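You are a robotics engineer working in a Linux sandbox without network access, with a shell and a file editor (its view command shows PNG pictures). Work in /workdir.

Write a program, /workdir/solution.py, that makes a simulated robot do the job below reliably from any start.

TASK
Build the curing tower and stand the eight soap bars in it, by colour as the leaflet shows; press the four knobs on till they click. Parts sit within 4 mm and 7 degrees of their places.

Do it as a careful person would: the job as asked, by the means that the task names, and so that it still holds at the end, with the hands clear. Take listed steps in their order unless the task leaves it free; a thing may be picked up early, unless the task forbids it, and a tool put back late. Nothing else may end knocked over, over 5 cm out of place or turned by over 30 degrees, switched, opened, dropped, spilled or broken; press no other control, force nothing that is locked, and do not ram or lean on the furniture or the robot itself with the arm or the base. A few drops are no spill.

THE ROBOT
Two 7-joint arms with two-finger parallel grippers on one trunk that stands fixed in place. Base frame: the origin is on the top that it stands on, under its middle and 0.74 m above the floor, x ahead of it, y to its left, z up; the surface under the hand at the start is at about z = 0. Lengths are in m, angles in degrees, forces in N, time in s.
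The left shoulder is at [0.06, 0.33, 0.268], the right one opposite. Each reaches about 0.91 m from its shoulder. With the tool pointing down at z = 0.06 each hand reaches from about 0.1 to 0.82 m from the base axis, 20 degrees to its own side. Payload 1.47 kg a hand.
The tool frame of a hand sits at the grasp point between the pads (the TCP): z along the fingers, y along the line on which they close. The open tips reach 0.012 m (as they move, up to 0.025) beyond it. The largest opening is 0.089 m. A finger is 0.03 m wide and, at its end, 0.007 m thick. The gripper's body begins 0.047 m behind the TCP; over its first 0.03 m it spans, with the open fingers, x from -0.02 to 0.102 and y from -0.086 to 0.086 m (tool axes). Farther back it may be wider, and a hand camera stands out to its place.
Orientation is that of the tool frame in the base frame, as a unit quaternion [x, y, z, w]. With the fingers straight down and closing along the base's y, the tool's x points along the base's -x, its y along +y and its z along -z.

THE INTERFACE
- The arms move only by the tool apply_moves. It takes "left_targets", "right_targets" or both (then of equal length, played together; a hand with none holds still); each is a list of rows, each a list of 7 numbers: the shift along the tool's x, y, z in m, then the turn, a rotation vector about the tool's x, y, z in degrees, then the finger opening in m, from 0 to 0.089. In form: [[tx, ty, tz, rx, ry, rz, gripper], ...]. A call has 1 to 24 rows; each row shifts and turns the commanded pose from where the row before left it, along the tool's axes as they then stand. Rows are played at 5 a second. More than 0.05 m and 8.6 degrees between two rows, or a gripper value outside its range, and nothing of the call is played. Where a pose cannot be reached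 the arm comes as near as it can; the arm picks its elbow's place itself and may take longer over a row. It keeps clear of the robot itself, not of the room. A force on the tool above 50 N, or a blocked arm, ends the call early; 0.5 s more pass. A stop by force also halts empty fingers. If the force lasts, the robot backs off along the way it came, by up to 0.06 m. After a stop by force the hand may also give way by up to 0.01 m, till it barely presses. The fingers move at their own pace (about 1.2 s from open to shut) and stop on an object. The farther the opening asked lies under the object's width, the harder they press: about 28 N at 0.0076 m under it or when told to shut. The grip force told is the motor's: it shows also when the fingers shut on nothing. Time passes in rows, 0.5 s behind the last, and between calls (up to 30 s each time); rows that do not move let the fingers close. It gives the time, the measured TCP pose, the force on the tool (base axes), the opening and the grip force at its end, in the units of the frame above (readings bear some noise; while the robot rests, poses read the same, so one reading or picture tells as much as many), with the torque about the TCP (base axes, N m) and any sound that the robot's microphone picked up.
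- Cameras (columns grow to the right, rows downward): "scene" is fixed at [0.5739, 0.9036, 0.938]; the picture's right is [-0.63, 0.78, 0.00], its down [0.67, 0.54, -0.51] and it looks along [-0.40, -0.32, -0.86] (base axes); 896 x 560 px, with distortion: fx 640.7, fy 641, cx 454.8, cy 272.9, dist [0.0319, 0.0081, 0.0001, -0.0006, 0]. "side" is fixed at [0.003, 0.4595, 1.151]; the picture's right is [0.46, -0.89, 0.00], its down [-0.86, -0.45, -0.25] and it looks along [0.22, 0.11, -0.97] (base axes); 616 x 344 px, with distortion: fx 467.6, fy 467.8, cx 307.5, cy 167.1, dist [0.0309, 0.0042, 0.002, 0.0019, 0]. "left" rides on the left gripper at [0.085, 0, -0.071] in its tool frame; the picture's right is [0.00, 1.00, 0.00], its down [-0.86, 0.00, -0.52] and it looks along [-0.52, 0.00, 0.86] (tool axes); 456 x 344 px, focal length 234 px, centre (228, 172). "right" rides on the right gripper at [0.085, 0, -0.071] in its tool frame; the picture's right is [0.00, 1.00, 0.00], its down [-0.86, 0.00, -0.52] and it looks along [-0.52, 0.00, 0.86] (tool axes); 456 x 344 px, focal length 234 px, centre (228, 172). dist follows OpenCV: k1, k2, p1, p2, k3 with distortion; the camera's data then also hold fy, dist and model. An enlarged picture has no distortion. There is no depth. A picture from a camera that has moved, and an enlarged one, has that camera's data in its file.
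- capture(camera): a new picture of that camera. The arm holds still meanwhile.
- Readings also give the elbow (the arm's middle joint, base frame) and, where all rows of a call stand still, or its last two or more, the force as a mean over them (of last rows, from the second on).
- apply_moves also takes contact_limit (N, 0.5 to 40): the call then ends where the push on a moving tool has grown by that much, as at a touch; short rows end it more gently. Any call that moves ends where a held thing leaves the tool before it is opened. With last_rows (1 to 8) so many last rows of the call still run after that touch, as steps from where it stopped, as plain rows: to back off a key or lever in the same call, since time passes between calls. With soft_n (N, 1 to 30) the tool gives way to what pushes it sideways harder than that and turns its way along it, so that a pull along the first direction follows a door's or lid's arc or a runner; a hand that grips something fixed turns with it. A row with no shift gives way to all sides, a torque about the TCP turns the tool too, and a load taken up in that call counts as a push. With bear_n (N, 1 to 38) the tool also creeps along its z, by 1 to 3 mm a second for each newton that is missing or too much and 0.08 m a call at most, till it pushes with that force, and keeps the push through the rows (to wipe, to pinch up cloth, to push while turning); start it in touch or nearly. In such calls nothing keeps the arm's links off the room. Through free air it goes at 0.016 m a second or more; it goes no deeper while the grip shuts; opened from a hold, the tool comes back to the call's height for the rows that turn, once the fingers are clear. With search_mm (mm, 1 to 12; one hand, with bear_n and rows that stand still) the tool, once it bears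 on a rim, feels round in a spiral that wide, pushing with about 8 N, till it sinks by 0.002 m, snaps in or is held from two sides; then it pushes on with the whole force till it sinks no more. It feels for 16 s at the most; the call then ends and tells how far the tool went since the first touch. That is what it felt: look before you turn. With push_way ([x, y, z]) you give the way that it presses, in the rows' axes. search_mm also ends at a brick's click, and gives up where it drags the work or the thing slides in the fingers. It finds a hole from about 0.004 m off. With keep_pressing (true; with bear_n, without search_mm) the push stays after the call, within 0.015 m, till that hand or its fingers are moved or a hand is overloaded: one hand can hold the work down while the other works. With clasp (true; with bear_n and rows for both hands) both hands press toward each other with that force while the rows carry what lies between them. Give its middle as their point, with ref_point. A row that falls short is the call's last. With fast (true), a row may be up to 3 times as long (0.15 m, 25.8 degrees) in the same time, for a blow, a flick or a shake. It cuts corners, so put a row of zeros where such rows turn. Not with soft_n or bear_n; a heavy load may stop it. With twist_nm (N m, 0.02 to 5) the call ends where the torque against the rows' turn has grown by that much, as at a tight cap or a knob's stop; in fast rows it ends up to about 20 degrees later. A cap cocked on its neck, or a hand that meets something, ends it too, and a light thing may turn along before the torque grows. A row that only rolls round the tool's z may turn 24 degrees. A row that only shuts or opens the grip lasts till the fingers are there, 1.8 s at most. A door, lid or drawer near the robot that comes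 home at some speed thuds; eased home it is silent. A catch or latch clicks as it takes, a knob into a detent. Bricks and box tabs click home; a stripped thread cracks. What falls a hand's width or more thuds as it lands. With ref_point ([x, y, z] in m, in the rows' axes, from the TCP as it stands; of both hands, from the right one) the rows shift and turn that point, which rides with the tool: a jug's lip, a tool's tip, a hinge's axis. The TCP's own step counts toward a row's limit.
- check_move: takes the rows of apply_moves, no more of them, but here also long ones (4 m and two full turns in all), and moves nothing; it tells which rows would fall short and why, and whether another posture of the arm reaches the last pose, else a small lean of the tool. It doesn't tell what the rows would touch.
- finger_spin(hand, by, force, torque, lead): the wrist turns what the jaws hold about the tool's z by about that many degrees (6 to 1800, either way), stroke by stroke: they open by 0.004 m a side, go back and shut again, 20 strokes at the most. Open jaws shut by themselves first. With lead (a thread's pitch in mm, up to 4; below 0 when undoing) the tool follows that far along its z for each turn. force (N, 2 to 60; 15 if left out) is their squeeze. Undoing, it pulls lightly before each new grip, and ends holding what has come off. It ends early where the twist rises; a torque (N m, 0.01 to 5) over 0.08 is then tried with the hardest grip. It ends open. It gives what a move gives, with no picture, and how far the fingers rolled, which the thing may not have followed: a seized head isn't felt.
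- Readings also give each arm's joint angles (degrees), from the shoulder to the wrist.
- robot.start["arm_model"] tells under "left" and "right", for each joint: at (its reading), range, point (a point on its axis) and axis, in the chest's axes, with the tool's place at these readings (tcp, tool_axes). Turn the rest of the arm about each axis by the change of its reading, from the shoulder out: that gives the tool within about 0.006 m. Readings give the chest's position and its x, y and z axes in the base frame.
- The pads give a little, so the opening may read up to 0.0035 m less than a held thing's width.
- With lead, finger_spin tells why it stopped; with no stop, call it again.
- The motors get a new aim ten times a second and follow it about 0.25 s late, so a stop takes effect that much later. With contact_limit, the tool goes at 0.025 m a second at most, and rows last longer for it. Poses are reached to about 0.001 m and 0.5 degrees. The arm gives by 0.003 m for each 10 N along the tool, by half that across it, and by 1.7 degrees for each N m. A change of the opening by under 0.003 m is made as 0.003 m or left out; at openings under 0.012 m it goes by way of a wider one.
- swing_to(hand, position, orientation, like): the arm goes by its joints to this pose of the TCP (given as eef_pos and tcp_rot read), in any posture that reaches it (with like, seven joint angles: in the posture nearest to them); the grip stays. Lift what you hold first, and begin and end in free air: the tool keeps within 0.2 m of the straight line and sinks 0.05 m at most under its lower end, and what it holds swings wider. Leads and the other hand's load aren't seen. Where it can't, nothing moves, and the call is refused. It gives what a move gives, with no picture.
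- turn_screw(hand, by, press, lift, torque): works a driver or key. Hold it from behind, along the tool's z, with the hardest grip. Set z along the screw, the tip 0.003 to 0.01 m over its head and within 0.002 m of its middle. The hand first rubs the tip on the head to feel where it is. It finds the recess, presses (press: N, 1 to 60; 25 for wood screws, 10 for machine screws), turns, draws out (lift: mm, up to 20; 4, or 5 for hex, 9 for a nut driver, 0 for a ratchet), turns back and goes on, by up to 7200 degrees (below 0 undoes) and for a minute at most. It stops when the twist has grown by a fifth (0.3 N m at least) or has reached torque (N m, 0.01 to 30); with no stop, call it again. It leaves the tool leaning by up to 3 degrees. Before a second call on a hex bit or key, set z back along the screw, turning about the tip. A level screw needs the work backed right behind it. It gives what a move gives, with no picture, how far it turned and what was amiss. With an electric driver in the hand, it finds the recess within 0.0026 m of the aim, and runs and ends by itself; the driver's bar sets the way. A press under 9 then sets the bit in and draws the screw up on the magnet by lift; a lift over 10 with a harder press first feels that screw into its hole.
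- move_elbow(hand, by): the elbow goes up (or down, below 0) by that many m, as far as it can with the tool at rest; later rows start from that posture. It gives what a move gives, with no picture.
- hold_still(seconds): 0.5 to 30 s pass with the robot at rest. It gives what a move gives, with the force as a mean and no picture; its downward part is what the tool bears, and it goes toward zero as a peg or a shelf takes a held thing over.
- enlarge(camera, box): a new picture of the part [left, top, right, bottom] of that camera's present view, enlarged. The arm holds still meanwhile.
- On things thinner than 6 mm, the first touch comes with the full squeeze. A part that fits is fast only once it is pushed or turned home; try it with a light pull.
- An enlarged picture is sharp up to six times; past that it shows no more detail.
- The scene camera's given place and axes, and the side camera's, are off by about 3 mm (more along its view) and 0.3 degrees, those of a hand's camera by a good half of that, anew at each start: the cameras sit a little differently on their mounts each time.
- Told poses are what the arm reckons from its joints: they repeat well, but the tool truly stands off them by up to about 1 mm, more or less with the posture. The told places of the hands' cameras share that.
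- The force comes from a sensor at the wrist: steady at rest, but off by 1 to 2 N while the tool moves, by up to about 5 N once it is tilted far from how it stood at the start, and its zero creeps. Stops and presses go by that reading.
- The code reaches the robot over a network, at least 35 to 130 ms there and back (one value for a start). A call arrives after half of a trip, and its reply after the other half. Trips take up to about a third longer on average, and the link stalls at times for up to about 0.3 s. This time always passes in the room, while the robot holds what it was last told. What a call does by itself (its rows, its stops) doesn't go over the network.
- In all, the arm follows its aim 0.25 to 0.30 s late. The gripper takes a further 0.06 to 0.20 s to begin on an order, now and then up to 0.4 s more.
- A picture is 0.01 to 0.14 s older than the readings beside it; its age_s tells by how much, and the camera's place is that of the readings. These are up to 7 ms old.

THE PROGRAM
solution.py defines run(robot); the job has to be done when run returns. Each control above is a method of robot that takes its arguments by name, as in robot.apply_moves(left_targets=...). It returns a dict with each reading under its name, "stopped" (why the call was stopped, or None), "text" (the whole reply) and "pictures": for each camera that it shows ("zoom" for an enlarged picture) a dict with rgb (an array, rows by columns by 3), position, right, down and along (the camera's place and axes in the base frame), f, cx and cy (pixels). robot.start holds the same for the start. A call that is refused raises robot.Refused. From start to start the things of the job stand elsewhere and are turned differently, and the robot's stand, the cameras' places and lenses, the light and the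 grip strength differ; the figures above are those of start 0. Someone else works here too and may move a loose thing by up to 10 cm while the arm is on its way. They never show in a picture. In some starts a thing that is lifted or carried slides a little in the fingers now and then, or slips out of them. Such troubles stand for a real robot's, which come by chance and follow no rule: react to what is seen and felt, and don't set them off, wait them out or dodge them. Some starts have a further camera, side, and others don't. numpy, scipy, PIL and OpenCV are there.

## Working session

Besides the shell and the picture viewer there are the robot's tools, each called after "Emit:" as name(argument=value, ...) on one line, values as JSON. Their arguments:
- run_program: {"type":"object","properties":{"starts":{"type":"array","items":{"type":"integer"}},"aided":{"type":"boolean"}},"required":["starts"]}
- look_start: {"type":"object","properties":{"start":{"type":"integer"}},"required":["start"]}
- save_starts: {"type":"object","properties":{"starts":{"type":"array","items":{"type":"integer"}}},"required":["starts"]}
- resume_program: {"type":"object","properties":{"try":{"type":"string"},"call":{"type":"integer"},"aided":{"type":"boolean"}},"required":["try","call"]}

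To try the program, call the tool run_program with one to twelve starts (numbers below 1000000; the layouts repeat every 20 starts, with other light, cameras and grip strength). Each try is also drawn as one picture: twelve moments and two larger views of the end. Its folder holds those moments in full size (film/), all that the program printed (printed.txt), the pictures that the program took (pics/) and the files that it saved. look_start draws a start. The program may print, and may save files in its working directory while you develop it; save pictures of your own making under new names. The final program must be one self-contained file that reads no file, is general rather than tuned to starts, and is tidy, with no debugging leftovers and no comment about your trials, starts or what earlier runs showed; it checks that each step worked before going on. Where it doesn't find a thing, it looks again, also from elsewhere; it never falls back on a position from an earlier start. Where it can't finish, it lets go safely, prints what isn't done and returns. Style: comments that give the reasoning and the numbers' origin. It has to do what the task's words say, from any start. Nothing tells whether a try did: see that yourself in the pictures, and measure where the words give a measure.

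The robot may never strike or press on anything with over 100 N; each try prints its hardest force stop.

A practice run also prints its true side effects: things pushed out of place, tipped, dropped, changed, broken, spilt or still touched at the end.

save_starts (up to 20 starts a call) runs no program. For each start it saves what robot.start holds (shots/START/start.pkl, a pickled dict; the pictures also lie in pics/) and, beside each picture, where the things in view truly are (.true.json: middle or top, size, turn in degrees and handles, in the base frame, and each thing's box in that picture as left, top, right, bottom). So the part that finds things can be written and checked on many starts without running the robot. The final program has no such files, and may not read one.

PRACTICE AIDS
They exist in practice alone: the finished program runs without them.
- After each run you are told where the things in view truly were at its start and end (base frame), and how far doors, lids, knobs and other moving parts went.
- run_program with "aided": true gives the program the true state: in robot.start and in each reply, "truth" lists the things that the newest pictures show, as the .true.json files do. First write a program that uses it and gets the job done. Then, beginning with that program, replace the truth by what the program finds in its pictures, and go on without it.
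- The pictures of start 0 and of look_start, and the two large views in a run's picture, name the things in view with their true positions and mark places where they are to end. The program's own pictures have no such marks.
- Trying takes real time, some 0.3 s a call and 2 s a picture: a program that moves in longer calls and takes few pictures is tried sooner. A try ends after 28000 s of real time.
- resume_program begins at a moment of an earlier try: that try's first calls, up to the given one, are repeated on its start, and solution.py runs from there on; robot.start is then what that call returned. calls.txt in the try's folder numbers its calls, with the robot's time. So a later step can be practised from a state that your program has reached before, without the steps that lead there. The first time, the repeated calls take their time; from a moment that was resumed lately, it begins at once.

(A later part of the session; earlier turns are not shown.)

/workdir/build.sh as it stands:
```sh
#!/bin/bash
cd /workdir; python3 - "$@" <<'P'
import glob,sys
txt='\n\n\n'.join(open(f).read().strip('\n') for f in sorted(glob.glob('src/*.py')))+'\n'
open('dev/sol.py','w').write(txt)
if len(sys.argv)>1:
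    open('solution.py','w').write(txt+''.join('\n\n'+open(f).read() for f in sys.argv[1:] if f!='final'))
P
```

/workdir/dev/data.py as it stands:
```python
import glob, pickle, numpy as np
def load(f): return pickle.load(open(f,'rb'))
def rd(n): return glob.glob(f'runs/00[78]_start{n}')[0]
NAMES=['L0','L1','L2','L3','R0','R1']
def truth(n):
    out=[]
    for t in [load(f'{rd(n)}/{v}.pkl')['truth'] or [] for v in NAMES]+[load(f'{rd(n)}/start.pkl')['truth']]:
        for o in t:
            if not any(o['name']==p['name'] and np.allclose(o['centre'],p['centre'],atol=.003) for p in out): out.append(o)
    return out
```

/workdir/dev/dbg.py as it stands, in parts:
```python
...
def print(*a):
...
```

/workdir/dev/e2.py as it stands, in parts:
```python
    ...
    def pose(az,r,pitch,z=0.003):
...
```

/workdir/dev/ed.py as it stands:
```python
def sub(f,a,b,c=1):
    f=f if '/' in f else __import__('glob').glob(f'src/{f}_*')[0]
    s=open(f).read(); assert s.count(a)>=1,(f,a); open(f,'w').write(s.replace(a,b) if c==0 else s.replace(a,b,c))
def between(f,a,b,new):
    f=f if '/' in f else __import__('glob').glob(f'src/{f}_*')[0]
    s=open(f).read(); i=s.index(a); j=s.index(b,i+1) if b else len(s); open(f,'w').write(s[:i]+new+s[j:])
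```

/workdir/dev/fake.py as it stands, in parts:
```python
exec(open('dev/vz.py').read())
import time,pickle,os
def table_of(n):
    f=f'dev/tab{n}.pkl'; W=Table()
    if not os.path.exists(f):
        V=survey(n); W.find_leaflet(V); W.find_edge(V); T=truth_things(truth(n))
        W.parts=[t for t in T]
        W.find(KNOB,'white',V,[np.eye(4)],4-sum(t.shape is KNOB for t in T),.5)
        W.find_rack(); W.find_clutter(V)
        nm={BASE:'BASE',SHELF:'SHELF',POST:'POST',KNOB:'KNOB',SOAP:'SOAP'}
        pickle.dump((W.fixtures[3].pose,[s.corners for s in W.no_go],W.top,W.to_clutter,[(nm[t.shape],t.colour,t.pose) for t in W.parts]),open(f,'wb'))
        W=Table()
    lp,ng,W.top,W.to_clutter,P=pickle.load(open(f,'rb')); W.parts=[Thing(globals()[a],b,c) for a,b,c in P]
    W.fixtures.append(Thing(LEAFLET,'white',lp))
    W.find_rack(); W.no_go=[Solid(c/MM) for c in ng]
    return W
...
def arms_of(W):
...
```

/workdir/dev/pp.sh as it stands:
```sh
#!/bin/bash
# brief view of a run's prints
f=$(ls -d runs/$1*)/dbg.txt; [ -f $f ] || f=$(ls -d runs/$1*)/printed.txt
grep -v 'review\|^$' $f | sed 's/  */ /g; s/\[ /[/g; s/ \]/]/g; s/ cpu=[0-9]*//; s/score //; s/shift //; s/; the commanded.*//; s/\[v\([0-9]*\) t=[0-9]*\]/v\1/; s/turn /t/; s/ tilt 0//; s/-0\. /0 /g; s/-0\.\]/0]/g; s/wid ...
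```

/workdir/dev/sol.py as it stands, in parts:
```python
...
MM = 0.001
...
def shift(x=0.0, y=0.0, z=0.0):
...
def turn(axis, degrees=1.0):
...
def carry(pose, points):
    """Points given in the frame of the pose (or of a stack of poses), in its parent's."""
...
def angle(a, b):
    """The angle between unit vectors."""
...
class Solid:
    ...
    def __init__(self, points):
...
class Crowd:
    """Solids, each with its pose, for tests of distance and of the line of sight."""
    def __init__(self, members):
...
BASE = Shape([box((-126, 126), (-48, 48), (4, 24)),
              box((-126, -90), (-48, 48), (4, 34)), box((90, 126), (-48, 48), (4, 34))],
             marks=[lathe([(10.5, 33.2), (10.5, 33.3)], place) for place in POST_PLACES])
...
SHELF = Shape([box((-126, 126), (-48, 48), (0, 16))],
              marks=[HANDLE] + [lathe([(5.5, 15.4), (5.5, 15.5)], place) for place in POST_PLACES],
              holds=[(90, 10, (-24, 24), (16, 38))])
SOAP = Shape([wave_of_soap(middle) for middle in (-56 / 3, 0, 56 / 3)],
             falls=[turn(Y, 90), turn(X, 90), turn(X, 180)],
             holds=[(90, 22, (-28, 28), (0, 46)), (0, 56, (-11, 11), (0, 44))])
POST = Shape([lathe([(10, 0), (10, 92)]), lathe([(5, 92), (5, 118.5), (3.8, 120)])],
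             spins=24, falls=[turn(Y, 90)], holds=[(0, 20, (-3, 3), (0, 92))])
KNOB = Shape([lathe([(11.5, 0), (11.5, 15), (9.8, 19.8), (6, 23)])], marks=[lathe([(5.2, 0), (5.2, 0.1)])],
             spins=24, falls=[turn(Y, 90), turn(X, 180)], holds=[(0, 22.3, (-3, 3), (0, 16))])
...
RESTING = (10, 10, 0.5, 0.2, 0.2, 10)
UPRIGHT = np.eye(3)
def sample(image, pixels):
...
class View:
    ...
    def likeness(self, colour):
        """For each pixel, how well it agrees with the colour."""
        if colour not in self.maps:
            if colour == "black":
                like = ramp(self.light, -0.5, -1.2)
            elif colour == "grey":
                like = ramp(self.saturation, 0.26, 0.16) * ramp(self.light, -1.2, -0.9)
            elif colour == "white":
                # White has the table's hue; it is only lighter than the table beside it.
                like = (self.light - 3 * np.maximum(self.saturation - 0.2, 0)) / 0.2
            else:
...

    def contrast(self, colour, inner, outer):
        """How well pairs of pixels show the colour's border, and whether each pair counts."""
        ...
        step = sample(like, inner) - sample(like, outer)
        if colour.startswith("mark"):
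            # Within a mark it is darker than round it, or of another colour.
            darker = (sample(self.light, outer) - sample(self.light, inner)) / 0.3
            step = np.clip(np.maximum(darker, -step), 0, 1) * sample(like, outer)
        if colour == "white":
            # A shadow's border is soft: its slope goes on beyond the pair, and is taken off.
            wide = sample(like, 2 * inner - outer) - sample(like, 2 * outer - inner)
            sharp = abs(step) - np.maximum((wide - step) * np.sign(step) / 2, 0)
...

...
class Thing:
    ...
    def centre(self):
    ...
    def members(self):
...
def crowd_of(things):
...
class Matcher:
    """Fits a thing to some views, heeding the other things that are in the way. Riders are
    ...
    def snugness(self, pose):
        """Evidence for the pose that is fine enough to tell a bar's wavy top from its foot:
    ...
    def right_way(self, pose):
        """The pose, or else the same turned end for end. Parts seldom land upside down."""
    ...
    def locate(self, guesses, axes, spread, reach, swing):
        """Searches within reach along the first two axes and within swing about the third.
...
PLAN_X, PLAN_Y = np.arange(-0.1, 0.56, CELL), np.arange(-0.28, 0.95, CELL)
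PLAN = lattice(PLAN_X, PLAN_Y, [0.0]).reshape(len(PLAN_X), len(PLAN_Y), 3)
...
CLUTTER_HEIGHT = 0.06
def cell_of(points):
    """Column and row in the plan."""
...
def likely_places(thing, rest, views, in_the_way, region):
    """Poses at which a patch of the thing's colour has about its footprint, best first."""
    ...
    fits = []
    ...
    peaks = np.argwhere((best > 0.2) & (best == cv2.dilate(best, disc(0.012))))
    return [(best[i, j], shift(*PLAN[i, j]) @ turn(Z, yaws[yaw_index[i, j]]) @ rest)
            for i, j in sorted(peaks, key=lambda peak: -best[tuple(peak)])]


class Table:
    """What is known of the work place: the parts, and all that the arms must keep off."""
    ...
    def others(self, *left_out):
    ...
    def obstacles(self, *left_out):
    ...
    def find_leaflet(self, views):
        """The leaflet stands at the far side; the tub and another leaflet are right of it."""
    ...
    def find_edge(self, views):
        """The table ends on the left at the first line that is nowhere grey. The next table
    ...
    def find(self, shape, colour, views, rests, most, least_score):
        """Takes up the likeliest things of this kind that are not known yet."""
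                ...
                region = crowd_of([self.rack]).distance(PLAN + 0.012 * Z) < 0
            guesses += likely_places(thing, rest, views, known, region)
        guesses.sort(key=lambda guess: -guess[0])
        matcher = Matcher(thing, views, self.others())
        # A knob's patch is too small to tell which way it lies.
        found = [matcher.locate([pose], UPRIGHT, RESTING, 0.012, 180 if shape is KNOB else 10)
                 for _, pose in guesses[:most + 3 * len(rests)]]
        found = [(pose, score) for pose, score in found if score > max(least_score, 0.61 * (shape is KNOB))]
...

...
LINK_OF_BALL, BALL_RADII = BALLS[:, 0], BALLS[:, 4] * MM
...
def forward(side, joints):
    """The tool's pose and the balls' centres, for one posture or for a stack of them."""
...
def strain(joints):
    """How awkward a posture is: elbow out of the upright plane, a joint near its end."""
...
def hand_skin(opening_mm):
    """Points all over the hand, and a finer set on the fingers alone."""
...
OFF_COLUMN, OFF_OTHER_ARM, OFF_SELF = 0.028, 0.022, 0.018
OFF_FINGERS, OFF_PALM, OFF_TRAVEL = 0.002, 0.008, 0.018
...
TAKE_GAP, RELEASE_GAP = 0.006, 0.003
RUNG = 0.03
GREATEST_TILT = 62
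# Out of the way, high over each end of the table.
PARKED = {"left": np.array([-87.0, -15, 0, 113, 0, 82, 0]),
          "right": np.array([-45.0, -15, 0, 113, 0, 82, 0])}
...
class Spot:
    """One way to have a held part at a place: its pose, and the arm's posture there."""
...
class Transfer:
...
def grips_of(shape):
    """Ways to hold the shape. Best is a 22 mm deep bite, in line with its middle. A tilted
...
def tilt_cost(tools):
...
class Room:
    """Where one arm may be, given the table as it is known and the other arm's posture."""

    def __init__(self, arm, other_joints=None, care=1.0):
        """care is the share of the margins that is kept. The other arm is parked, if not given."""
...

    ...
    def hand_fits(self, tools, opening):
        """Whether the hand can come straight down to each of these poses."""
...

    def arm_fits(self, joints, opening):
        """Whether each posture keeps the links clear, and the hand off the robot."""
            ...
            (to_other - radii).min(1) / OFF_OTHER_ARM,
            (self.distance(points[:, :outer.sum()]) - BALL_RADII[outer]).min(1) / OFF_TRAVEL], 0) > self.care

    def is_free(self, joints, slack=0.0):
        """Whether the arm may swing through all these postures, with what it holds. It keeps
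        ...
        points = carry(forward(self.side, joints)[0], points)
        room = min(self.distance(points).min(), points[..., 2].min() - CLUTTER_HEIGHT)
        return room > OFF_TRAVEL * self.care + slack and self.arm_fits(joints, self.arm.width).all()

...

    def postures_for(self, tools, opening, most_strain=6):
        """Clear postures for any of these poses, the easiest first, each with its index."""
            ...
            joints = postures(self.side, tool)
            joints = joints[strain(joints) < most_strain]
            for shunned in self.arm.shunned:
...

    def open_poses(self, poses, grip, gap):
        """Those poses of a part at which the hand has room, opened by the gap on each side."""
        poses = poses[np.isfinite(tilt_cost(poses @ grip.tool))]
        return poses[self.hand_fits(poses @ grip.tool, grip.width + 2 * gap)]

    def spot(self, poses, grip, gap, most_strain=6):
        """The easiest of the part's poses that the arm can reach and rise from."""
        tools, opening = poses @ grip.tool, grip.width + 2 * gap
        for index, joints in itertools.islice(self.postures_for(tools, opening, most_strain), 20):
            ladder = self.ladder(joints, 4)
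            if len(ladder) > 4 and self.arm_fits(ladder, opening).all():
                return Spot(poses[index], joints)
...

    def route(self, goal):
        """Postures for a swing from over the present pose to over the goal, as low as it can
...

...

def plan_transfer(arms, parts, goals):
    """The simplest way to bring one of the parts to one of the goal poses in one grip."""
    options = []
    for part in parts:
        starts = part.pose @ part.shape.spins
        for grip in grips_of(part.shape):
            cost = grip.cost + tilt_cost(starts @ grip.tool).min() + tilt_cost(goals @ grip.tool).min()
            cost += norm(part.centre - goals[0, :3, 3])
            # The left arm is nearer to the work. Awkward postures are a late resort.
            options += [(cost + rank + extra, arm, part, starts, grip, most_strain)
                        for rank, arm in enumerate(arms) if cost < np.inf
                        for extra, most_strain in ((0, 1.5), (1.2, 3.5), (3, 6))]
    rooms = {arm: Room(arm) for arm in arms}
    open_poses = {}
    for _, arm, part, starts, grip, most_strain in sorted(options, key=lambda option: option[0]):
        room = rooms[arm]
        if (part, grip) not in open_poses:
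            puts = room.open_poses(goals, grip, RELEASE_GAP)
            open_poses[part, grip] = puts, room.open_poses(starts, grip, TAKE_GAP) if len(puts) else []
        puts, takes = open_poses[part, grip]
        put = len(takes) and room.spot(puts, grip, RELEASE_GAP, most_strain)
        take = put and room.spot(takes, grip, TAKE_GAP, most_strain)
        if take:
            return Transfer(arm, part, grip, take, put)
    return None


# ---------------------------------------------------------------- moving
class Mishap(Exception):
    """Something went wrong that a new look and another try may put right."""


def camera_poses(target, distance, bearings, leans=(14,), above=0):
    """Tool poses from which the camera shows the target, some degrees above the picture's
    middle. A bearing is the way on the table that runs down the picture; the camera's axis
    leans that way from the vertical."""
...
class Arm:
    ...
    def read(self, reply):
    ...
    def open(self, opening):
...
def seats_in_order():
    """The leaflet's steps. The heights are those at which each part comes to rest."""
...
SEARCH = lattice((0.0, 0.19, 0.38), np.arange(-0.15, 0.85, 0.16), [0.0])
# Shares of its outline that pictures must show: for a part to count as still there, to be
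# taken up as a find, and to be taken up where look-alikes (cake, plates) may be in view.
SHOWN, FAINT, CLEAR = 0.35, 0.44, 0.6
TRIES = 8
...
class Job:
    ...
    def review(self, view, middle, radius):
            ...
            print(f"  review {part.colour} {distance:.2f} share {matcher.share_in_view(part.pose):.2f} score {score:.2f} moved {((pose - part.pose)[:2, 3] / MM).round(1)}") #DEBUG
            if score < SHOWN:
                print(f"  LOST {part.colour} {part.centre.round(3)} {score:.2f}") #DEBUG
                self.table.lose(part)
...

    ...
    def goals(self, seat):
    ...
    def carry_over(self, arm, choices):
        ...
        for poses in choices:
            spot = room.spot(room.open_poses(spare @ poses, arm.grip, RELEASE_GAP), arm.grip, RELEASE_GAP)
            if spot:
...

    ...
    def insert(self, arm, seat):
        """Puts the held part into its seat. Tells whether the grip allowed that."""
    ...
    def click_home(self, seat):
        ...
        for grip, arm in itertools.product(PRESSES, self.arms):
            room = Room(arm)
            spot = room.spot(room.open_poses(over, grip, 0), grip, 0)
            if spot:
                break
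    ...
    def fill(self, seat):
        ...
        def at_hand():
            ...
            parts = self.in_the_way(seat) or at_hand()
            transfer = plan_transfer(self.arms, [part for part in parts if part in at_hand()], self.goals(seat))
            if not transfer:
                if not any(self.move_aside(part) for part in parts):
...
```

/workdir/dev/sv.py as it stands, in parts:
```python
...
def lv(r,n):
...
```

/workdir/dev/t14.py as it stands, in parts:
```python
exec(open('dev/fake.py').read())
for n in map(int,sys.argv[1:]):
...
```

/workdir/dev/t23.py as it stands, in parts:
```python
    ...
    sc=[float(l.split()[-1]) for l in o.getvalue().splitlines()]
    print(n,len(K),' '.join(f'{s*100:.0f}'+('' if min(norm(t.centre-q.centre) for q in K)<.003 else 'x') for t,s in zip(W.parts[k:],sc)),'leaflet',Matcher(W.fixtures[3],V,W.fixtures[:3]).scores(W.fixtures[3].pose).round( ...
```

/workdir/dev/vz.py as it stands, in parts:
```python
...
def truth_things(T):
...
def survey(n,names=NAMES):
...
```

View /tmp/a.png

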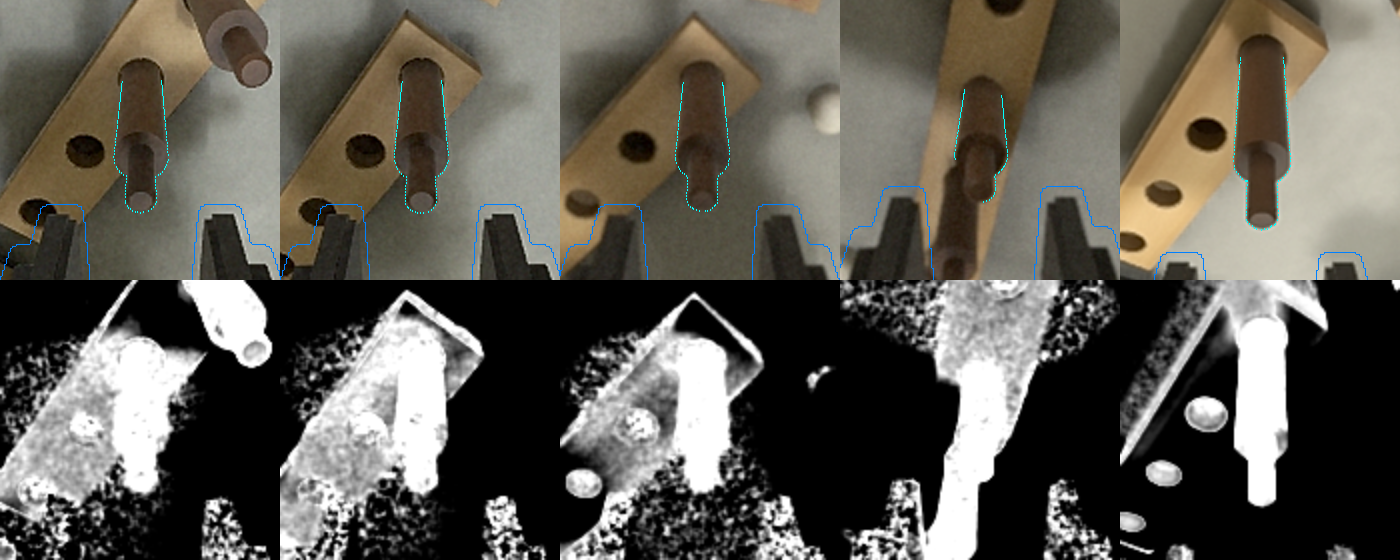

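```bash
cd /workdir && export OMP_NUM_THREADS=1 && cat > /tmp/e.py <<'E'
exec(open('dev/ed.py').read())
between('d','        if colour.startswith("mark"):','        if colour == "white":\n            # A shadow','''        if colour.startswith("mark"):
            # Within a mark it is darker than round it, or of another colour.
            step = np.clip(np.maximum(self.darker(inner, outer), -step), 0, 1) * sample(like, outer)
        if colour == "brown":
            # Shaded wood passes for brown, but a post is darker still.
            step = np.maximum(step, self.darker(inner, outer) * sample(like, inner))
''')
sub('d','''    def contrast(self''','''    def darker(self, inner, outer):
        return np.clip((sample(self.light, outer) - sample(self.light, inner)) / 0.3, -1, 1)

    def contrast(self''')
E
python3 /tmp/e.py; ./build.sh; python3 /tmp/x.py; cat > dev/t5.py <<'E'
exec(open('dev/vz.py').read())
import time,pickle,io,contextlib
for n in map(int,sys.argv[2:]):
    V=survey(n); T=truth_things(truth(n)); t0=time.time(); W=Table(); W.find_leaflet(V); W.find_edge(V)
    line=f'{n} '
    for nm,sh,c,cnt,z in [('S',SHELF,'wood',1,0),('B',BASE,'wood',1,0),('post',POST,'brown',4,.006)]+[(c[:2],SOAP,c,2,0) for c in('purple','green','pink','yellow')]+[('knob',KNOB,'white',4,0)]:
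        if sys.argv[1]=='post' and sh in (SOAP,KNOB): continue
        k=len(W.parts); o=io.StringIO()
        with contextlib.redirect_stdout(o): W.find(sh,c,V,[shift(z=z)],cnt+(2 if sh in(SOAP,POST) else 2*(sh is KNOB)),.2)
        C=W.parts[k:]; sc=[float(l.split()[-1]) for l in o.getvalue().splitlines()]
        line+=f'|{nm} '
        for t,s in zip(C,sc):
            p=t.pose; d=min([norm(o.pose[:2,3]-p[:2,3]) for o in T if o.shape is sh and o.colour==c]+[1])*1000
            line+=f'{s*100:.0f}'+(' ' if d<3 else f'[{d:.0f}] ' if d<9 else f'x({p[0,3]:.2f},{p[1,3]:.2f}) ' if sh is not KNOB else '? ')
        for t in C[cnt:]: W.parts.remove(t)
    print(line,flush=True)
E
(python3 dev/t5.py post $(seq 20 29) > /tmp/o1 &  python3 dev/t5.py post $(seq 30 39) > /tmp/o2; wait); cat /tmp/o1 /tmp/o2
```

```text
021_start43 33 0.79 [0.75]
021_start43 37 0.87 [0.86]
021_start44 43 0.89 [0.93]
021_start44 34 0.67 [0.89]
021_start45 37 0.95 [1.]
20 |S 84 |B 90 |post 82 77 73 71 32x(0.20,0.04) 31x(0.19,0.09) 
21 |S 87 |B 90 |post 77 72 71 69 29x(0.19,-0.16) 28x(0.19,-0.11) 
22 |S 92 |B 91 |post 80 76 75 75 24x(0.20,-0.16) 
23 |S 86 |B 87 |post 76 76 72 72 25x(0.19,-0.17) 
24 |S 93 |B 87 |post 79 77 77 74 22x(0.20,-0.16) 20x(0.15,0.79) 
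25 |S 79[3] |B 73 |post 67[4] 63 61 56 33x(0.19,-0.27) 27x(0.19,-0.20) 
26 |S 91 |B 89 |post 79 77 77 76 30x(0.19,-0.27) 30x(0.19,-0.16) 
27 |S 93 |B 88 |post 77 77 72 65 33x(0.19,-0.06) 29x(0.20,-0.12) 
28 |S 82 |B 86 |post 72 69 64 63 24x(0.20,-0.17) 
29 |S 86 |B 91 |post 81 78 75 65 24x(0.20,-0.12) 22x(0.20,-0.16) 
30 |S 77 |B 92 |post 76 69 64 64 26x(0.20,-0.15) 25x(0.20,-0.21) 
31 |S 85 |B 89 |post 84 81 76 76 26x(0.19,-0.11) 22x(0.20,-0.16) 
32 |S 86 |B 88 |post 74 66 60 58 29x(0.20,-0.19) 28x(0.20,-0.12) 
33 |S 83 |B 93 |post 85 85 84 80 29x(0.20,-0.24) 28x(0.20,-0.16) 
34 |S 83 |B 84 |post 83 81 75 70 34x(0.19,0.09) 
35 |S 93 |B 91 |post 83 79 79 76 38x(0.19,-0.21) 37x(0.18,-0.27) 
36 |S 89 |B 85 |post 78 69 69 66 26x(0.20,-0.12) 24x(0.20,-0.16) 
37 |S 91 |B 91 |post 78 74 72 69 36x(0.18,-0.16) 30x(0.18,-0.12) 
38 |S 88 |B 87 |post 76 71 70 62 34x(0.19,0.09) 
39 |S 88 |B 89 |post 81 81 80 73 26x(0.19,-0.11) 23x(0.20,-0.16) 
```

```bash
cd /workdir && export OMP_NUM_THREADS=1 && cat > /tmp/e.py <<'E'
exec(open('dev/ed.py').read())
between('g','    def open_poses','    def spot','''    def open_poses(self, poses, grip, gap):
        """Those poses of a part at which the hand has room, opened by the gap on each side.
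        If some of them have 3 mm more to spare all round, only these."""
        opening = grip.width + 2 * gap
        poses = roomy = poses[np.isfinite(tilt_cost(poses @ grip.tool))]
        poses = roomy = poses[self.hand_fits(poses @ grip.tool, opening)]
        for way in (X, -X, Y, -Y):
            roomy = roomy[self.hand_fits(shift(*0.003 * way) @ roomy @ grip.tool, opening)]
        return roomy if len(roomy) else poses

''')
sub('g','poses = roomy = poses[np.isfinite','poses = poses[np.isfinite')
sub('i','''            if score < SHOWN:
                print(f"  LOST''','''            if score < (FAINT if distance < MM else TRACE):
                print(f"  LOST''')
sub('i','''# Shares of its outline that pictures must show: for a part to count as still there, to be
# taken up as a find, and to be taken up where look-alikes (cake, plates) may be in view.
SHOWN, FAINT, CLEAR = 0.35, 0.44, 0.6''','''# Shares of its outline that pictures must show: for a part at the picture's side to count as
# still there, for a seated part to count as still there, for a part to be taken up as a find
# or to be gripped, and for a find where look-alikes (cake, plates) may be in view.
TRACE, SHOWN, FAINT, CLEAR = 0.25, 0.35, 0.44, 0.6''')
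E
python3 /tmp/e.py; ./build.sh; cat > dev/t25.py <<'E'
import sys; __name__='x'
exec(open('dev/sv.py').read())
V=[lv('020_start41',n) for n in (10,11,12)]
print([(t.colour,t.centre.round(3),t.pose[2,2].round(1)) for t in V[-1].things if t.shape is KNOB])
W=table=Table(); W.parts=[t for t in V[-1].things if t.shape in (SOAP,BASE,SHELF,POST)]; W.no_go=[]
k=Thing(KNOB,'white'); known=crowd_of(W.others()); region=norm(PLAN[...,:2]-(.032,.612),axis=2)<.1
m=Matcher(k,V,W.others())
for rest in KNOB.rests:
    for s,p in likely_places(k,rest,V,known,region)[:2]:
        q,sc=m.locate([p],UPRIGHT,RESTING,.012,180); r=m.right_way(q)
        print(rest[2,2].round(),round(s,2),carry(p,KNOB.centre).round(3),carry(q,KNOB.centre).round(3),q[:3,2].round(2),sc.round(2),m.snugness(q).round(2),m.snugness(r).round(2))
E
python3 dev/t25.py
```

```text
[('white', array([0.42, 0.12, 0.01]), np.float64(1.0)), ('white', array([ 0.29, -0.05,  0.01]), np.float64(1.0)), ('white', array([0.09, 0.1 , 0.01]), np.float64(1.0)), ('white', array([0.03, 0.61, 0.01]), np.float64(-0.0))]
1.0 1.3 [0.03 0.61 0.01] [0.03 0.61 0.01] [ 0. -0.  1.] 0.81 0.08 0.08
1.0 0.81 [0.12 0.67 0.01] [0.1  0.68 0.01] [-0.  0.  1.] 0.26 -0.08 -0.08
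0.0 1.12 [0.03 0.61 0.01] [0.03 0.61 0.01] [ 0.72  0.69 -0.  ] 0.82 0.25 0.25
0.0 1.05 [0.12 0.67 0.01] [0.1  0.67 0.01] [ 0.66 -0.75  0.  ] 0.28 -0.11 -0.11
-1.0 1.3 [0.03 0.61 0.01] [0.03 0.61 0.01] [-0.  0. -1.] 0.58 0.02 0.08
-1.0 0.81 [0.12 0.67 0.01] [0.1  0.68 0.01] [ 0. -0. -1.] 0.26 -0.14 -0.08
```

```bash
cd /workdir && export OMP_NUM_THREADS=1 && cat > /tmp/e.py <<'E'
exec(open('dev/ed.py').read())
sub('e','''            guesses += likely_places(thing, rest, views, known, region)
        guesses.sort(key=lambda guess: -guess[0])
''','''            guesses += likely_places(thing, rest, views, known, region)[:most + 4]
''')
sub('e','''                 for _, pose in guesses[:most + 3 * len(rests)]]''','''                 for pose in guesses]''')
sub('e','''    return [(best[i, j], shift(*PLAN[i, j]) @ turn(Z, yaws[yaw_index[i, j]]) @ rest)
''','''    return [shift(*PLAN[i, j]) @ turn(Z, yaws[yaw_index[i, j]]) @ rest
''')
s=open('dev/t25.py').read()
s=s[:s.index('k=Thing(KNOB')]+'''import time; t=time.time(); W.parts+=[t for t in V[-1].things if t.shape is KNOB and t.centre[1]<.5]; W.top&=PLAN_Y<.68; W.find(KNOB,'white',V,KNOB.rests,1,.44); print(time.time()-t)'''
open('dev/t25.py','w').write(s)
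s=open('dev/fake.py').read()
s=s.replace("4-sum(t.shape is KNOB for t in T),.5)","4-sum(t.shape is KNOB for t in T),.44)")
open('dev/fake.py','w').write(s)
E
python3 /tmp/e.py; ./build.sh; python3 dev/t25.py; rm dev/tab27.pkl dev/tab28.pkl dev/tab31.pkl dev/tab39.pkl; (python3 dev/t14.py $(seq 20 29) > /tmp/o1 &  python3 dev/t14.py $(seq 30 39) > /tmp/o2; wait); cat /tmp/o1 /tmp/o2 | grep -v ^found
```

```text
[('white', array([0.42, 0.12, 0.01]), np.float64(1.0)), ('white', array([ 0.29, -0.05,  0.01]), np.float64(1.0)), ('white', array([0.09, 0.1 , 0.01]), np.float64(1.0)), ('white', array([0.03, 0.61, 0.01]), np.float64(-0.0))]
found white [0.03 0.61 0.01] up -0.0 score 0.25
9.733317613601685
Still running in the background as job /tmp/bash_jobs.1000/114d47cc4749 (pid 6157).
```

```bash
cat /tmp/o1 /tmp/o2 | grep -v ^found
```

```text
20: pu:t15 po:[5s] po:t15[10s] kn:[8s] kn:[10s] kn:t15[25s] kn:t23[39s] pi:L pi:L ye:t15L | 116s asked 0
21: pu:t15 gr:t15 gr:t15 pu:t30[7s] po:t8[3s] kn:t8[9s] kn:[4s] kn:[4s] ye:L pi:L pi:L ye:t15 | 49s asked 0
22: gr:t15 gr:t15 pu:t15 po:t15 po:t8 kn:[5s] kn:[5s] kn:t8[9s] kn:t15[28s] pi:L pi:L ye:t15 | 68s asked 0
23: pu:t15 gr:t15 gr:t15 po:t15[14s] kn:[6s] kn:t8[5s] kn:t8[10s] pi:L pi:L ye:t15 | 57s asked 0
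24: gr:t15 pu:t15 po:t8 kn:[4s] kn:[5s] kn:t23[68s] kn:t30[62s] pi:L pi:L ye:t15 | 155s asked 0
25: pu:t15 gr:t15 po:t15[10s] kn:t8[7s] kn:[4s] kn:t8v2!noroute[r10s][19s] kn:t30[55s] pi:L pi:t15L ye:t30[22s] | 145s asked 0
26: pu:t15 gr:t15 gr:t15 pu:t45v2[15s] po:t8[11s] po:t8 kn:t8[11s] kn:[5s] kn:[3s] kn:t23[49s] pi:t15L pi:L | 116s asked 0
27: pu:t15 gr:t15 gr:t15 pu:t15 po:t15 po:t8 kn:[6s] kn:[5s] kn:t8[7s] kn:t8[5s] pi:L pi:t15L ye:t30[7s] | 54s asked 0
30: pu:t15[4s] gr:t15 gr:t15 pu:t30[12s] po:t8[13s] kn:t8[14s] kn:[4s] kn:v2 kn:t8[16s] pi:L pi:L | 81s asked 0
31: pu:t15 gr:t15 gr:t15 pu:t15 po:t15[13s] kn:[4s] kn:t8[6s] kn:t15[23s] kn-none pi:L pi:L | 65s asked 0
32: pu:t15 gr:t15 gr:t15 pu:t30[9s] po:t15[22s] kn:t8[7s] kn:[5s] kn:t8[7s] kn:Rt15v3v3[r4s][58s] pi:t15L pi:L | 130s asked 0
33: pu:t15 gr:t15 gr:t15 pu:t15 po:t8[5s] kn:t8[15s] kn:[5s] kn:t15[40s] kn:t8!noroute!noroute[12s] ye:L[6s] pi:L pi:L ye:L | 104s asked 0
34: pu:t15 po:t15[11s] kn:[4s] kn:t15[93s] kn:t23v2[38s] kn:t30[65s] pi:L pi:L ye:L | 225s asked 0
35: pu:t15 gr:t15 pu:t15 po:t15[9s] po:t8[4s] kn:t8[6s] kn:[5s] kn:[3s] kn:t23[42s] pi:L pi:L ye:t30[11s] | 100s asked 0
36: gr:t15 gr:t15 pu:t15 po:t15[11s] kn:[6s] kn:[6s] kn:t8v2[7s] kn:t15[33s] pi:L pi:L ye:t15 | 84s asked 0
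```

```bash
cd /workdir && export OMP_NUM_THREADS=1 && kill -- -$(cat /tmp/bash_jobs.1000/114d47cc4749/pid); python3 -m cProfile -s cumtime dev/t14.py 24 2>&1 | head -40 | cut -c1-150; python3 -c "
import sys; sys.path.insert(0,'dev')
from sol import *
for s in (KNOB,POST,SOAP,SHELF):
    G=grips_of(s); print(len(G), sum(angle(g.tool[:3,2],-Z)<62 for g in G))
print([len(a) for a in hand_skin(34)])"
```

```text
24: gr:t15 pu:t15 po:t8 kn:[8s] kn:[7s] kn:t23[62s] kn:t30[67s] pi:L pi:L ye:t15 | 165s asked 0
         13764780 function calls (13750124 primitive calls) in 166.333 seconds

   Ordered by: cumulative time

   ncalls  tottime  percall  cumtime  percall filename:lineno(function)
    387/1    0.020    0.000  166.358  166.358 {built-in method builtins.exec}
        1    0.029    0.029  166.358  166.358 t14.py:1(<module>)
       17    1.354    0.080  159.165    9.363 sol.py:1047(plan_transfer)
     2454    0.653    0.000  123.201    0.050 sol.py:992(open_poses)
    12270    5.612    0.000  121.899    0.010 sol.py:931(hand_fits)
    29524    4.180    0.000  100.194    0.003 sol.py:924(distance)
    44687   73.814    0.002   91.393    0.002 sol.py:119(distance)
      314    0.035    0.000   22.510    0.072 sol.py:1002(spot)
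      486    0.470    0.001   18.165    0.037 sol.py:973(postures_for)
  1324024   15.280    0.000   15.280    0.000 {method 'reduce' of 'numpy.ufunc' objects}
     3583    4.178    0.001   11.669    0.003 sol.py:781(postures)
   377895    0.888    0.000   10.337    0.000 {method 'max' of 'numpy.ndarray' objects}
   128217    9.634    0.000   10.299    0.000 sol.py:38(carry)
   378011    0.375    0.000    9.450    0.000 _methods.py:41(_amax)
        4    2.103    0.526    6.509    1.627 sol.py:880(grips_of)
   108888    4.699    0.000    5.830    0.000 sol.py:760(rotations)
      240    0.009    0.000    5.813    0.024 sol.py:966(ladder)
     1147    0.819    0.001    5.801    0.005 sol.py:807(raised)
       34    0.009    0.000    5.456    0.160 sol.py:1011(route)
   282018    0.660    0.000    5.406    0.000 fromnumeric.py:51(_wrapfunc)
   172912    0.770    0.000    5.245    0.000 fromnumeric.py:2241(clip)
      764    0.173    0.000    5.241    0.007 sol.py:943(arm_fits)
    29524    0.391    0.000    4.268    0.000 sol.py:294(sample)
   121839    1.710    0.000    4.161    0.000 sol.py:906(tilt_cost)
     6342    1.524    0.000    4.006    0.001 sol.py:767(forward)
   169312    0.250    0.000    3.982    0.000 {method 'clip' of 'numpy.ndarray' objects}
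   172912    3.757    0.000    3.757    0.000 _methods.py:98(_clip)
       56    0.010    0.000    3.415    0.061 __init__.py:1(<module>)
    29524    3.368    0.000    3.368    0.000 sol.py:571(cell_of)
   348838    0.694    0.000    3.364    0.000 {method 'all' of 'numpy.ndarray' objects}
    29524    3.333    0.000    3.333    0.000 {remap}
      639    0.029    0.000    3.169    0.005 sol.py:956(is_free)
      764    1.160    0.002    2.799    0.004 sol.py:834(self_clearance)
   356606    0.338    0.000    2.730    0.000 _methods.py:66(_all)
2625 1129
1242 501
1502 557
1207 478
[214, 354]
```

```bash
cd /workdir && export OMP_NUM_THREADS=1 && cat > /tmp/e.py <<'E'
exec(open('dev/ed.py').read())
between('g','    def __init__(self, arm, other_joints=None','    def arm_fits','''    def __init__(self, arm, other_joints=None, care=1.0, spare=0.0):
        """The other arm is parked, if not given. care is the share of the margins that is kept,
        and spare is kept besides from all but the table."""
        table, other = arm.table, arm.other
        self.arm, self.side, self.care, self.spare = arm, arm.side, care, spare
        self.solids, self.to_clutter = table.obstacles(arm.load), table.to_clutter
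        self.columns = Crowd([column.members[0] for column in table.fixtures[:2]])
        tool, balls = forward(other.side, PARKED[other.side] if other_joints is None else other_joints)
        # The other arm's balls differ little in size, so all are taken as the largest.
        self.other = KDTree(np.vstack([balls, carry(tool, hand_skin(89)[0] * (0.4, 0.4, 1))]))

    def distance(self, points, far):
        height = points[..., 2]
        cells = np.clip(cell_of(points), 0, np.subtract(self.to_clutter.shape[::-1], 1))
        to_clutter = sample(self.to_clutter, cells.reshape(-1, *cells.shape[-2:]))
        to_clutter = np.maximum(to_clutter.reshape(height.shape), height - CLUTTER_HEIGHT)
        to_solids = self.solids.distance(points, far + self.spare)
        return np.minimum(height, np.minimum(to_clutter, to_solids) - self.spare)

    def hand_fits(self, tools, opening, lifts=(0, 0.01, 0.025, 0.05)):
        """Whether the hand can come straight down to each of these poses."""
        coarse, fine = hand_skin(round(opening / MM))
        fits = np.isfinite(tilt_cost(tools))
        fits &= (tools[:, 2, :3] @ fine.T).min(1) + tools[:, 2, 3] > OFF_FINGERS * self.care
        for lift, (solids, points, margin) in itertools.product(lifts, (
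                (self.columns, coarse, OFF_COLUMN), (self, coarse[coarse[:, 2] < -0.035], OFF_PALM),
                (self, fine, OFF_FINGERS))):
            if fits.any():
                room = solids.distance(carry(tools[fits], points) + lift * Z, margin + MM)
                fits[fits] = room.min(1) > margin * self.care
        return fits

''')
sub('g','(self.distance(points[:, :outer.sum()]) - BALL_RADII[outer])','(self.distance(points[:, :outer.sum()], 0.075) - BALL_RADII[outer])')
sub('g','room = min(self.distance(points).min()','room = min(self.distance(points, 2 * OFF_TRAVEL).min()')
sub('g','def postures_for(self, tools, opening, most_strain=6):','def postures_for(self, tools, opening):')
sub('g','joints = joints[strain(joints) < most_strain]','joints = joints[strain(joints) < GREATEST_STRAIN]')
sub('g','GREATEST_TILT = 62','GREATEST_TILT, GREATEST_STRAIN = 62, 6')
between('g','    def open_poses','    def route','''    def spot(self, poses, grip, gap):
        """The easiest of a part's poses at which the hand has room, opened by the gap on each
        side, and that the arm can reach and rise from."""
        opening = grip.width + 2 * gap
        poses = poses[self.hand_fits(poses @ grip.tool, opening)]
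        for index, joints in itertools.islice(self.postures_for(poses @ grip.tool, opening), 20):
            ladder = self.ladder(joints, 4)
            if len(ladder) > 4 and self.arm_fits(ladder, opening).all():
                return Spot(poses[index], joints)
        return None

''')
between('g','def plan_transfer',None,'''def plan_transfer(arms, parts, goals):
    """The simplest way to bring one of the parts to one of the goal poses in one grip."""
    grips, rooms = grips_of(parts[0].shape), {arm: Room(arm) for arm in arms}
    tools = np.array([grip.tool for grip in grips])
    grip_costs = [grip.cost for grip in grips] + tilt_cost(goals[:, None] @ tools).min(0)
    options = []
    for part in parts:
        starts = part.pose @ part.shape.spins
        costs = grip_costs + tilt_cost(starts[:, None] @ tools).min(0) + norm(part.centre - goals[0, :3, 3])
        # The left arm is nearer to the work.
        options += [(cost + rank, arm, part, starts, grip) for rank, arm in enumerate(arms)
                    for cost, grip in zip(costs, grips) if cost < np.inf]
    best, least_cost, puts = None, np.inf, {}
    for cost, arm, part, starts, grip in sorted(options, key=lambda option: option[0]):
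        if cost > least_cost:
            break
        room = rooms[arm]
        if not room.hand_fits(starts @ grip.tool, grip.width + 2 * TAKE_GAP, [0]).any():
            continue
        if (arm, grip) not in puts:
            puts[arm, grip] = room.spot(goals, grip, RELEASE_GAP)
        put = puts[arm, grip]
        take = put and room.spot(starts, grip, TAKE_GAP)
        if take:
            # Awkward postures are a late resort.
            cost += 0.6 * max(strain(take.joints) - 1.2, strain(put.joints) - 1.2, 0)
            if cost < least_cost:
                best, least_cost = Transfer(arm, part, grip, take, put), cost
    if best:
        # A closer look will move the part by a millimetre or two.
        roomy = Room(best.arm, spare=0.003).spot(best.part.pose @ best.part.shape.spins, best.grip, TAKE_GAP)
        if roomy and strain(roomy.joints) < strain(best.take.joints) + 0.5:
            best.take = roomy
    return best
''')
sub('i','spot = room.spot(room.open_poses(spare @ poses, arm.grip, RELEASE_GAP), arm.grip, RELEASE_GAP)','spot = room.spot(spare @ poses, arm.grip, RELEASE_GAP)')
sub('i','''            room = Room(arm)
            spot = room.spot(room.open_poses(over, grip, 0), grip, 0)
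''','''            spot = Room(arm).spot(over, grip, 0)
''')
sub('i','''            transfer = plan_transfer(self.arms, [part for part in parts if part in at_hand()], self.goals(seat))
''','''            usable = [part for part in parts if part in at_hand()]
            transfer = usable and plan_transfer(self.arms, usable, self.goals(seat))
''')
E
python3 /tmp/e.py; ./build.sh; python3 -m cProfile -s cumtime dev/t14.py 24 2>&1 | head -24 | cut -c1-150
```

```text
24: gr:t15 pu:t15 po:[4s] po:t8 kn:[3s] kn:t15s2.0[18s] kn:t23s2.0[4s] pi:L pi:L ye:t15 | 45s asked 0
         7526309 function calls (7511652 primitive calls) in 46.515 seconds

   Ordered by: cumulative time

   ncalls  tottime  percall  cumtime  percall filename:lineno(function)
    387/1    0.022    0.000   46.549   46.549 {built-in method builtins.exec}
        1    0.020    0.020   46.549   46.549 t14.py:1(<module>)
       17    0.296    0.017   38.341    2.255 sol.py:1042(plan_transfer)
      312    0.077    0.000   27.236    0.087 sol.py:995(spot)
      496    0.580    0.001   19.665    0.040 sol.py:976(postures_for)
     3221    3.840    0.001   10.712    0.003 sol.py:781(postures)
        4    2.931    0.733    9.058    2.265 sol.py:880(grips_of)
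      892    0.275    0.000    8.009    0.009 sol.py:946(arm_fits)
      252    0.012    0.000    7.050    0.028 sol.py:969(ladder)
     1204    1.039    0.001    7.033    0.006 sol.py:807(raised)
       34    0.011    0.000    6.282    0.185 sol.py:1006(route)
   104696    4.641    0.000    5.799    0.000 sol.py:760(rotations)
     6674    1.881    0.000    4.945    0.001 sol.py:767(forward)
      892    1.735    0.002    4.210    0.005 sol.py:834(self_clearance)
     2721    0.471    0.000    3.704    0.001 sol.py:933(hand_fits)
   354978    3.523    0.000    3.523    0.000 {method 'reduce' of 'numpy.ufunc' objects}
       56    0.010    0.000    3.522    0.063 __init__.py:1(<module>)
      634    0.037    0.000    3.275    0.005 sol.py:959(is_free)
```

```bash
cd /workdir && export OMP_NUM_THREADS=1 && (timeout 560 python3 dev/t14.py $(seq 20 29) > /tmp/o1 &  timeout 560 python3 dev/t14.py $(seq 30 39) > /tmp/o2; wait); cat /tmp/o1 /tmp/o2 | grep -v ^found | sed 's/ asked 0//'
```

```text
20: pu:t15 po:[4s] po:t15[5s] kn:t8s2.7[6s] kn:t23[6s] pi:L pi:L ye:t15L | 37s
21: pu:t15 gr:t15 gr:t15 pu:t30 po:t8 kn:t8 ye:L pi:L pi:L ye:t15 | 18s
22: gr:t15 gr:t15 pu:t15 po:t15 po:t8 kn:t8 kn:t15[14s] pi:L pi:L ye:t15 | 30s
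23: pu:t15 gr:t15 gr:t15 po:t15 kn:t8 kn:t8 pi:L pi:L ye:t15 | 17s
24: gr:t15 pu:t15 po:t8 kn:t15s2.0[19s] kn:t23s2.0[4s] pi:L pi:L ye:t15 | 36s
25: pu:t15 gr:t15 po:t15 kn:t8 kn:t8v2!noroute[r13s][5s] kn:t30s1.5[3s] pi:L pi:Ls1.7 ye:t15s2.0[7s] | 45s
26: pu:t15 gr:t15 gr:t15 pu:t45s1.9 po:t8[8s] po:t8 sh:s1.6 kn:t8 kn:t23[9s] pi:t15L pi:L | 36s
27: pu:t15 gr:t15 gr:t15 pu:t15 po:t15 po:t8 sh:s1.7 kn:t8 kn:t8v1v1 pi:L pi:t15L ye:t30 | 21s
28: pu:t15 gr:t15 gr:t15 pu:t15 po:t8[3s] kn:t8 kn:t23[5s] pi:L pi:t15L | 23s
29: gr:t15 pu:t15 po:t8 kn:t8 kn:t8s2.1[8s] kn:t30s2.3[8s] ye:L pi:L pi:L ye:t15 | 31s
30: pu:t15 gr:t15 gr:t15 pu:t30[6s] po:t8[8s] kn:t8[6s] kn:v2 kn:t8s2.0 pi:L pi:L | 37s
31: pu:t15 gr:t15 gr:t15 pu:s1.8 po:t15[4s] kn:t8 kn:t15[8s] kn-none pi:L pi:L | 25s
32: pu:t15 gr:t15 gr:t15 pu:t30 po:t15[7s] sh:s1.7 kn:t8 kn:t8 kn:t23s2.0[6s] pi:t15L pi:L | 29s
33: pu:t15 gr:t15 gr:t15 pu:t15 po:t8 kn:t8[3s] kn:t15[13s] kn:t8!noroute!noroute ye:t15L pi:L pi:L ye:L | 31s
34: pu:t15 po:t15[7s] kn:t15s1.6[21s] kn:t15 kn:t23s2.1 pi:L pi:L ye:L | 42s
35: pu:t15 gr:t15 pu:t15s1.7 po:t15 po:t8 kn:t8 kn:t23[4s] pi:L pi:L ye:t30 | 19s
36: gr:t15 gr:t15 pu:t15 po:t15[4s] kn:t8v2 kn:t8s2.3[11s] pi:L pi:L ye:s1.6 | 32s
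37: pu:t15 gr:t15 gr:t15 pu:t15 po:t15[6s] sh:s1.7 kn:t8 kn:t23s2.1 pi:t15L pi:L | 22s
38: kn:t22s1.8[10s] kn:t30[14s] kn:FAIL[(0.064, 0.439)]->[0.018, 0.538][6s] pi:L pi:L | 40s
39: gr:t15 gr:t15 pu:t15 po:t15[4s] kn:t8 kn:t8 kn:t23 kn-none pi:L pi:L | 20s
```

```bash
cd /workdir && export OMP_NUM_THREADS=1 && cat > dev/t26.py <<'E'
exec(open('dev/fake.py').read())
for n in map(int,sys.argv[1:]):
    W=table_of(n); A=arms_of(W); base=[t for t in W.parts if t.shape is BASE][0]; seated=[]
    for seat in seats_in_order():
        parts=[p for p in W.parts if p.shape is seat.shape and p.colour==seat.colour and p not in seated]
        if not parts or seat.place[2,3]==.113: continue
        goals=base.pose@seat.place@seat.shape.spins; part=parts[0]
        if seat.shape is KNOB:
            tr=plan_transfer(A,parts,goals)
            if not tr: print('FAIL'); continue
            part=tr.part; a=tr.arm; a.other.joints=PARKED[a.other.side]
            for spot,w,ld in((tr.take,tr.grip.width+.012,None),(tr.put,tr.grip.width,part)):
                a.width=w; a.load=ld; a.grip=tr.grip; R=Room(a,a.other.joints); r=R.route(spot.joints)
                print(n,a.side,spot.pose[:3,3].round(3),spot.joints.round(),'route',r and len(r),[int(R.is_free(q[None])) for q in R.ladder(spot.joints)], '' if r else (Room(a,a.other.joints,.4).route(spot.joints) or [])and'ok at .4')
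                a.joints=spot.joints
            a.load=None
        part.pose=goals[0]; seated.append(part)
E
(python3 dev/t26.py 25 > /tmp/o1 &  python3 dev/t26.py 33 > /tmp/o2; wait); cat /tmp/o1 /tmp/o2
```

```text
25 left [0.34 0.03 0.  ] [ 40.  15.   6. 135.   2.  37.  20.] route 2 [0, 0, 0, 1, 1, 1, 1, 1] 
25 left [0.18 0.31 0.12] [  9. -74.   2. 176.   2.  85.  -6.] route 2 [0, 0, 1, 1, 1, 1, 1, 1] 
25 left [ 0.37 -0.03  0.  ] [ 47.  21.   2. 126.  -1.  32. -10.] route 2 [0, 0, 0, 1, 1, 1, 1, 1] 
25 left [0.25 0.31 0.12] [  6. -62.   1. 174.   1.  68.   6.] route 2 [0, 0, 1, 1, 1, 1, 1, 1] 
25 left [ 0.05 -0.16  0.  ] [ 88.  20.   3. 131.   4.  22. -22.] route 4 [0, 0, 0, 1, 1, 1, 0, 0] 
25 left [0.18 0.09 0.12] [ 62. -35.   6. 162.  -5.  54. 100.] route None [0, 0, 1, 1, 1, 1, 1, 1] ok at .4
25 left [0.13 0.21 0.  ] [101. -24. -13. 178. -33.  53. 162.] route 2 [0, 0, 0, 0, 0, 1, 1, 1] 
25 left [0.25 0.09 0.12] [ 61. -23.  12. 155. -30.  58. 120.] route 2 [0, 0, 1, 1, 1, 1, 1, 1] 
33 left [0.35 0.15 0.  ] [  19.    2.   11.  155.   18.   25. -106.] route 2 [0, 0, 0, 1, 1, 1, 1, 1] 
33 left [0.18 0.41 0.12] [-26. -69.   2. 175.  -3.  80. 140.] route 2 [0, 0, 1, 1, 1, 1, 1, 1] 
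33 left [0.35 0.07 0.  ] [ 45.   8.  -2. 146.   1.  25.  70.] route 2 [0, 0, 0, 1, 1, 1, 1, 1] 
33 left [0.25 0.41 0.12] [-24. -57.   2. 172.   2.  64. 126.] route 2 [0, 0, 1, 1, 1, 1, 1, 1] 
33 left [0.03 0.18 0.  ] [ 97. -25.   3. 177.   6.  43.   6.] route 2 [0, 0, 0, 1, 1, 1, 1, 1] 
33 left [0.18 0.19 0.12] [ 47. -41.  -3. 163.   2.  73.  14.] route 2 [0, 0, 1, 1, 1, 1, 1, 1] 
33 left [-0.04  0.06  0.  ] [ 123.  -12.  -15.  172.  -28.   14. -128.] route None [0, 0, 0, 0, 0, 0, 0, 0] ok at .4
33 left [0.25 0.19 0.12] [ 37. -35.  -1. 160.  -0.  62.   6.] route None [0, 0, 1, 1, 1, 1, 1, 1] ok at .4
```

```bash
cd /workdir && export OMP_NUM_THREADS=1 && dev/pp.sh 021_start46 900 | sed -n 4,16p
```

```text
found purple [0.366 0.552 0.023] up 1.0 0.86
found purple [0.077 0.425 0.023] up 1.0 0.73
found green [0.063 0.61 0.024] up 1.0 0.93
found green [0.379 0.459 0.024] up 1.0 0.85
found brown [0.226 0.054 0.066] up 1.0 0.76
found brown [0.21 0.104 0.066] up 1.0 0.72
found brown [0.243 0.005 0.066] up 1.0 0.72
found brown [0.258 -0.044 0.066] up 1.0 0.68
found white [0.409 0.12 0.011] up 1.0 0.81
found white [0.345 0.088 0.011] up 1.0 0.79
found white [0.043 0.121 0.011] up 1.0 0.74
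found white [0.055 0.213 0.011] up 1.0 0.73
found yellow [0.301 0.501 0.024] up 1.0 0.90
```

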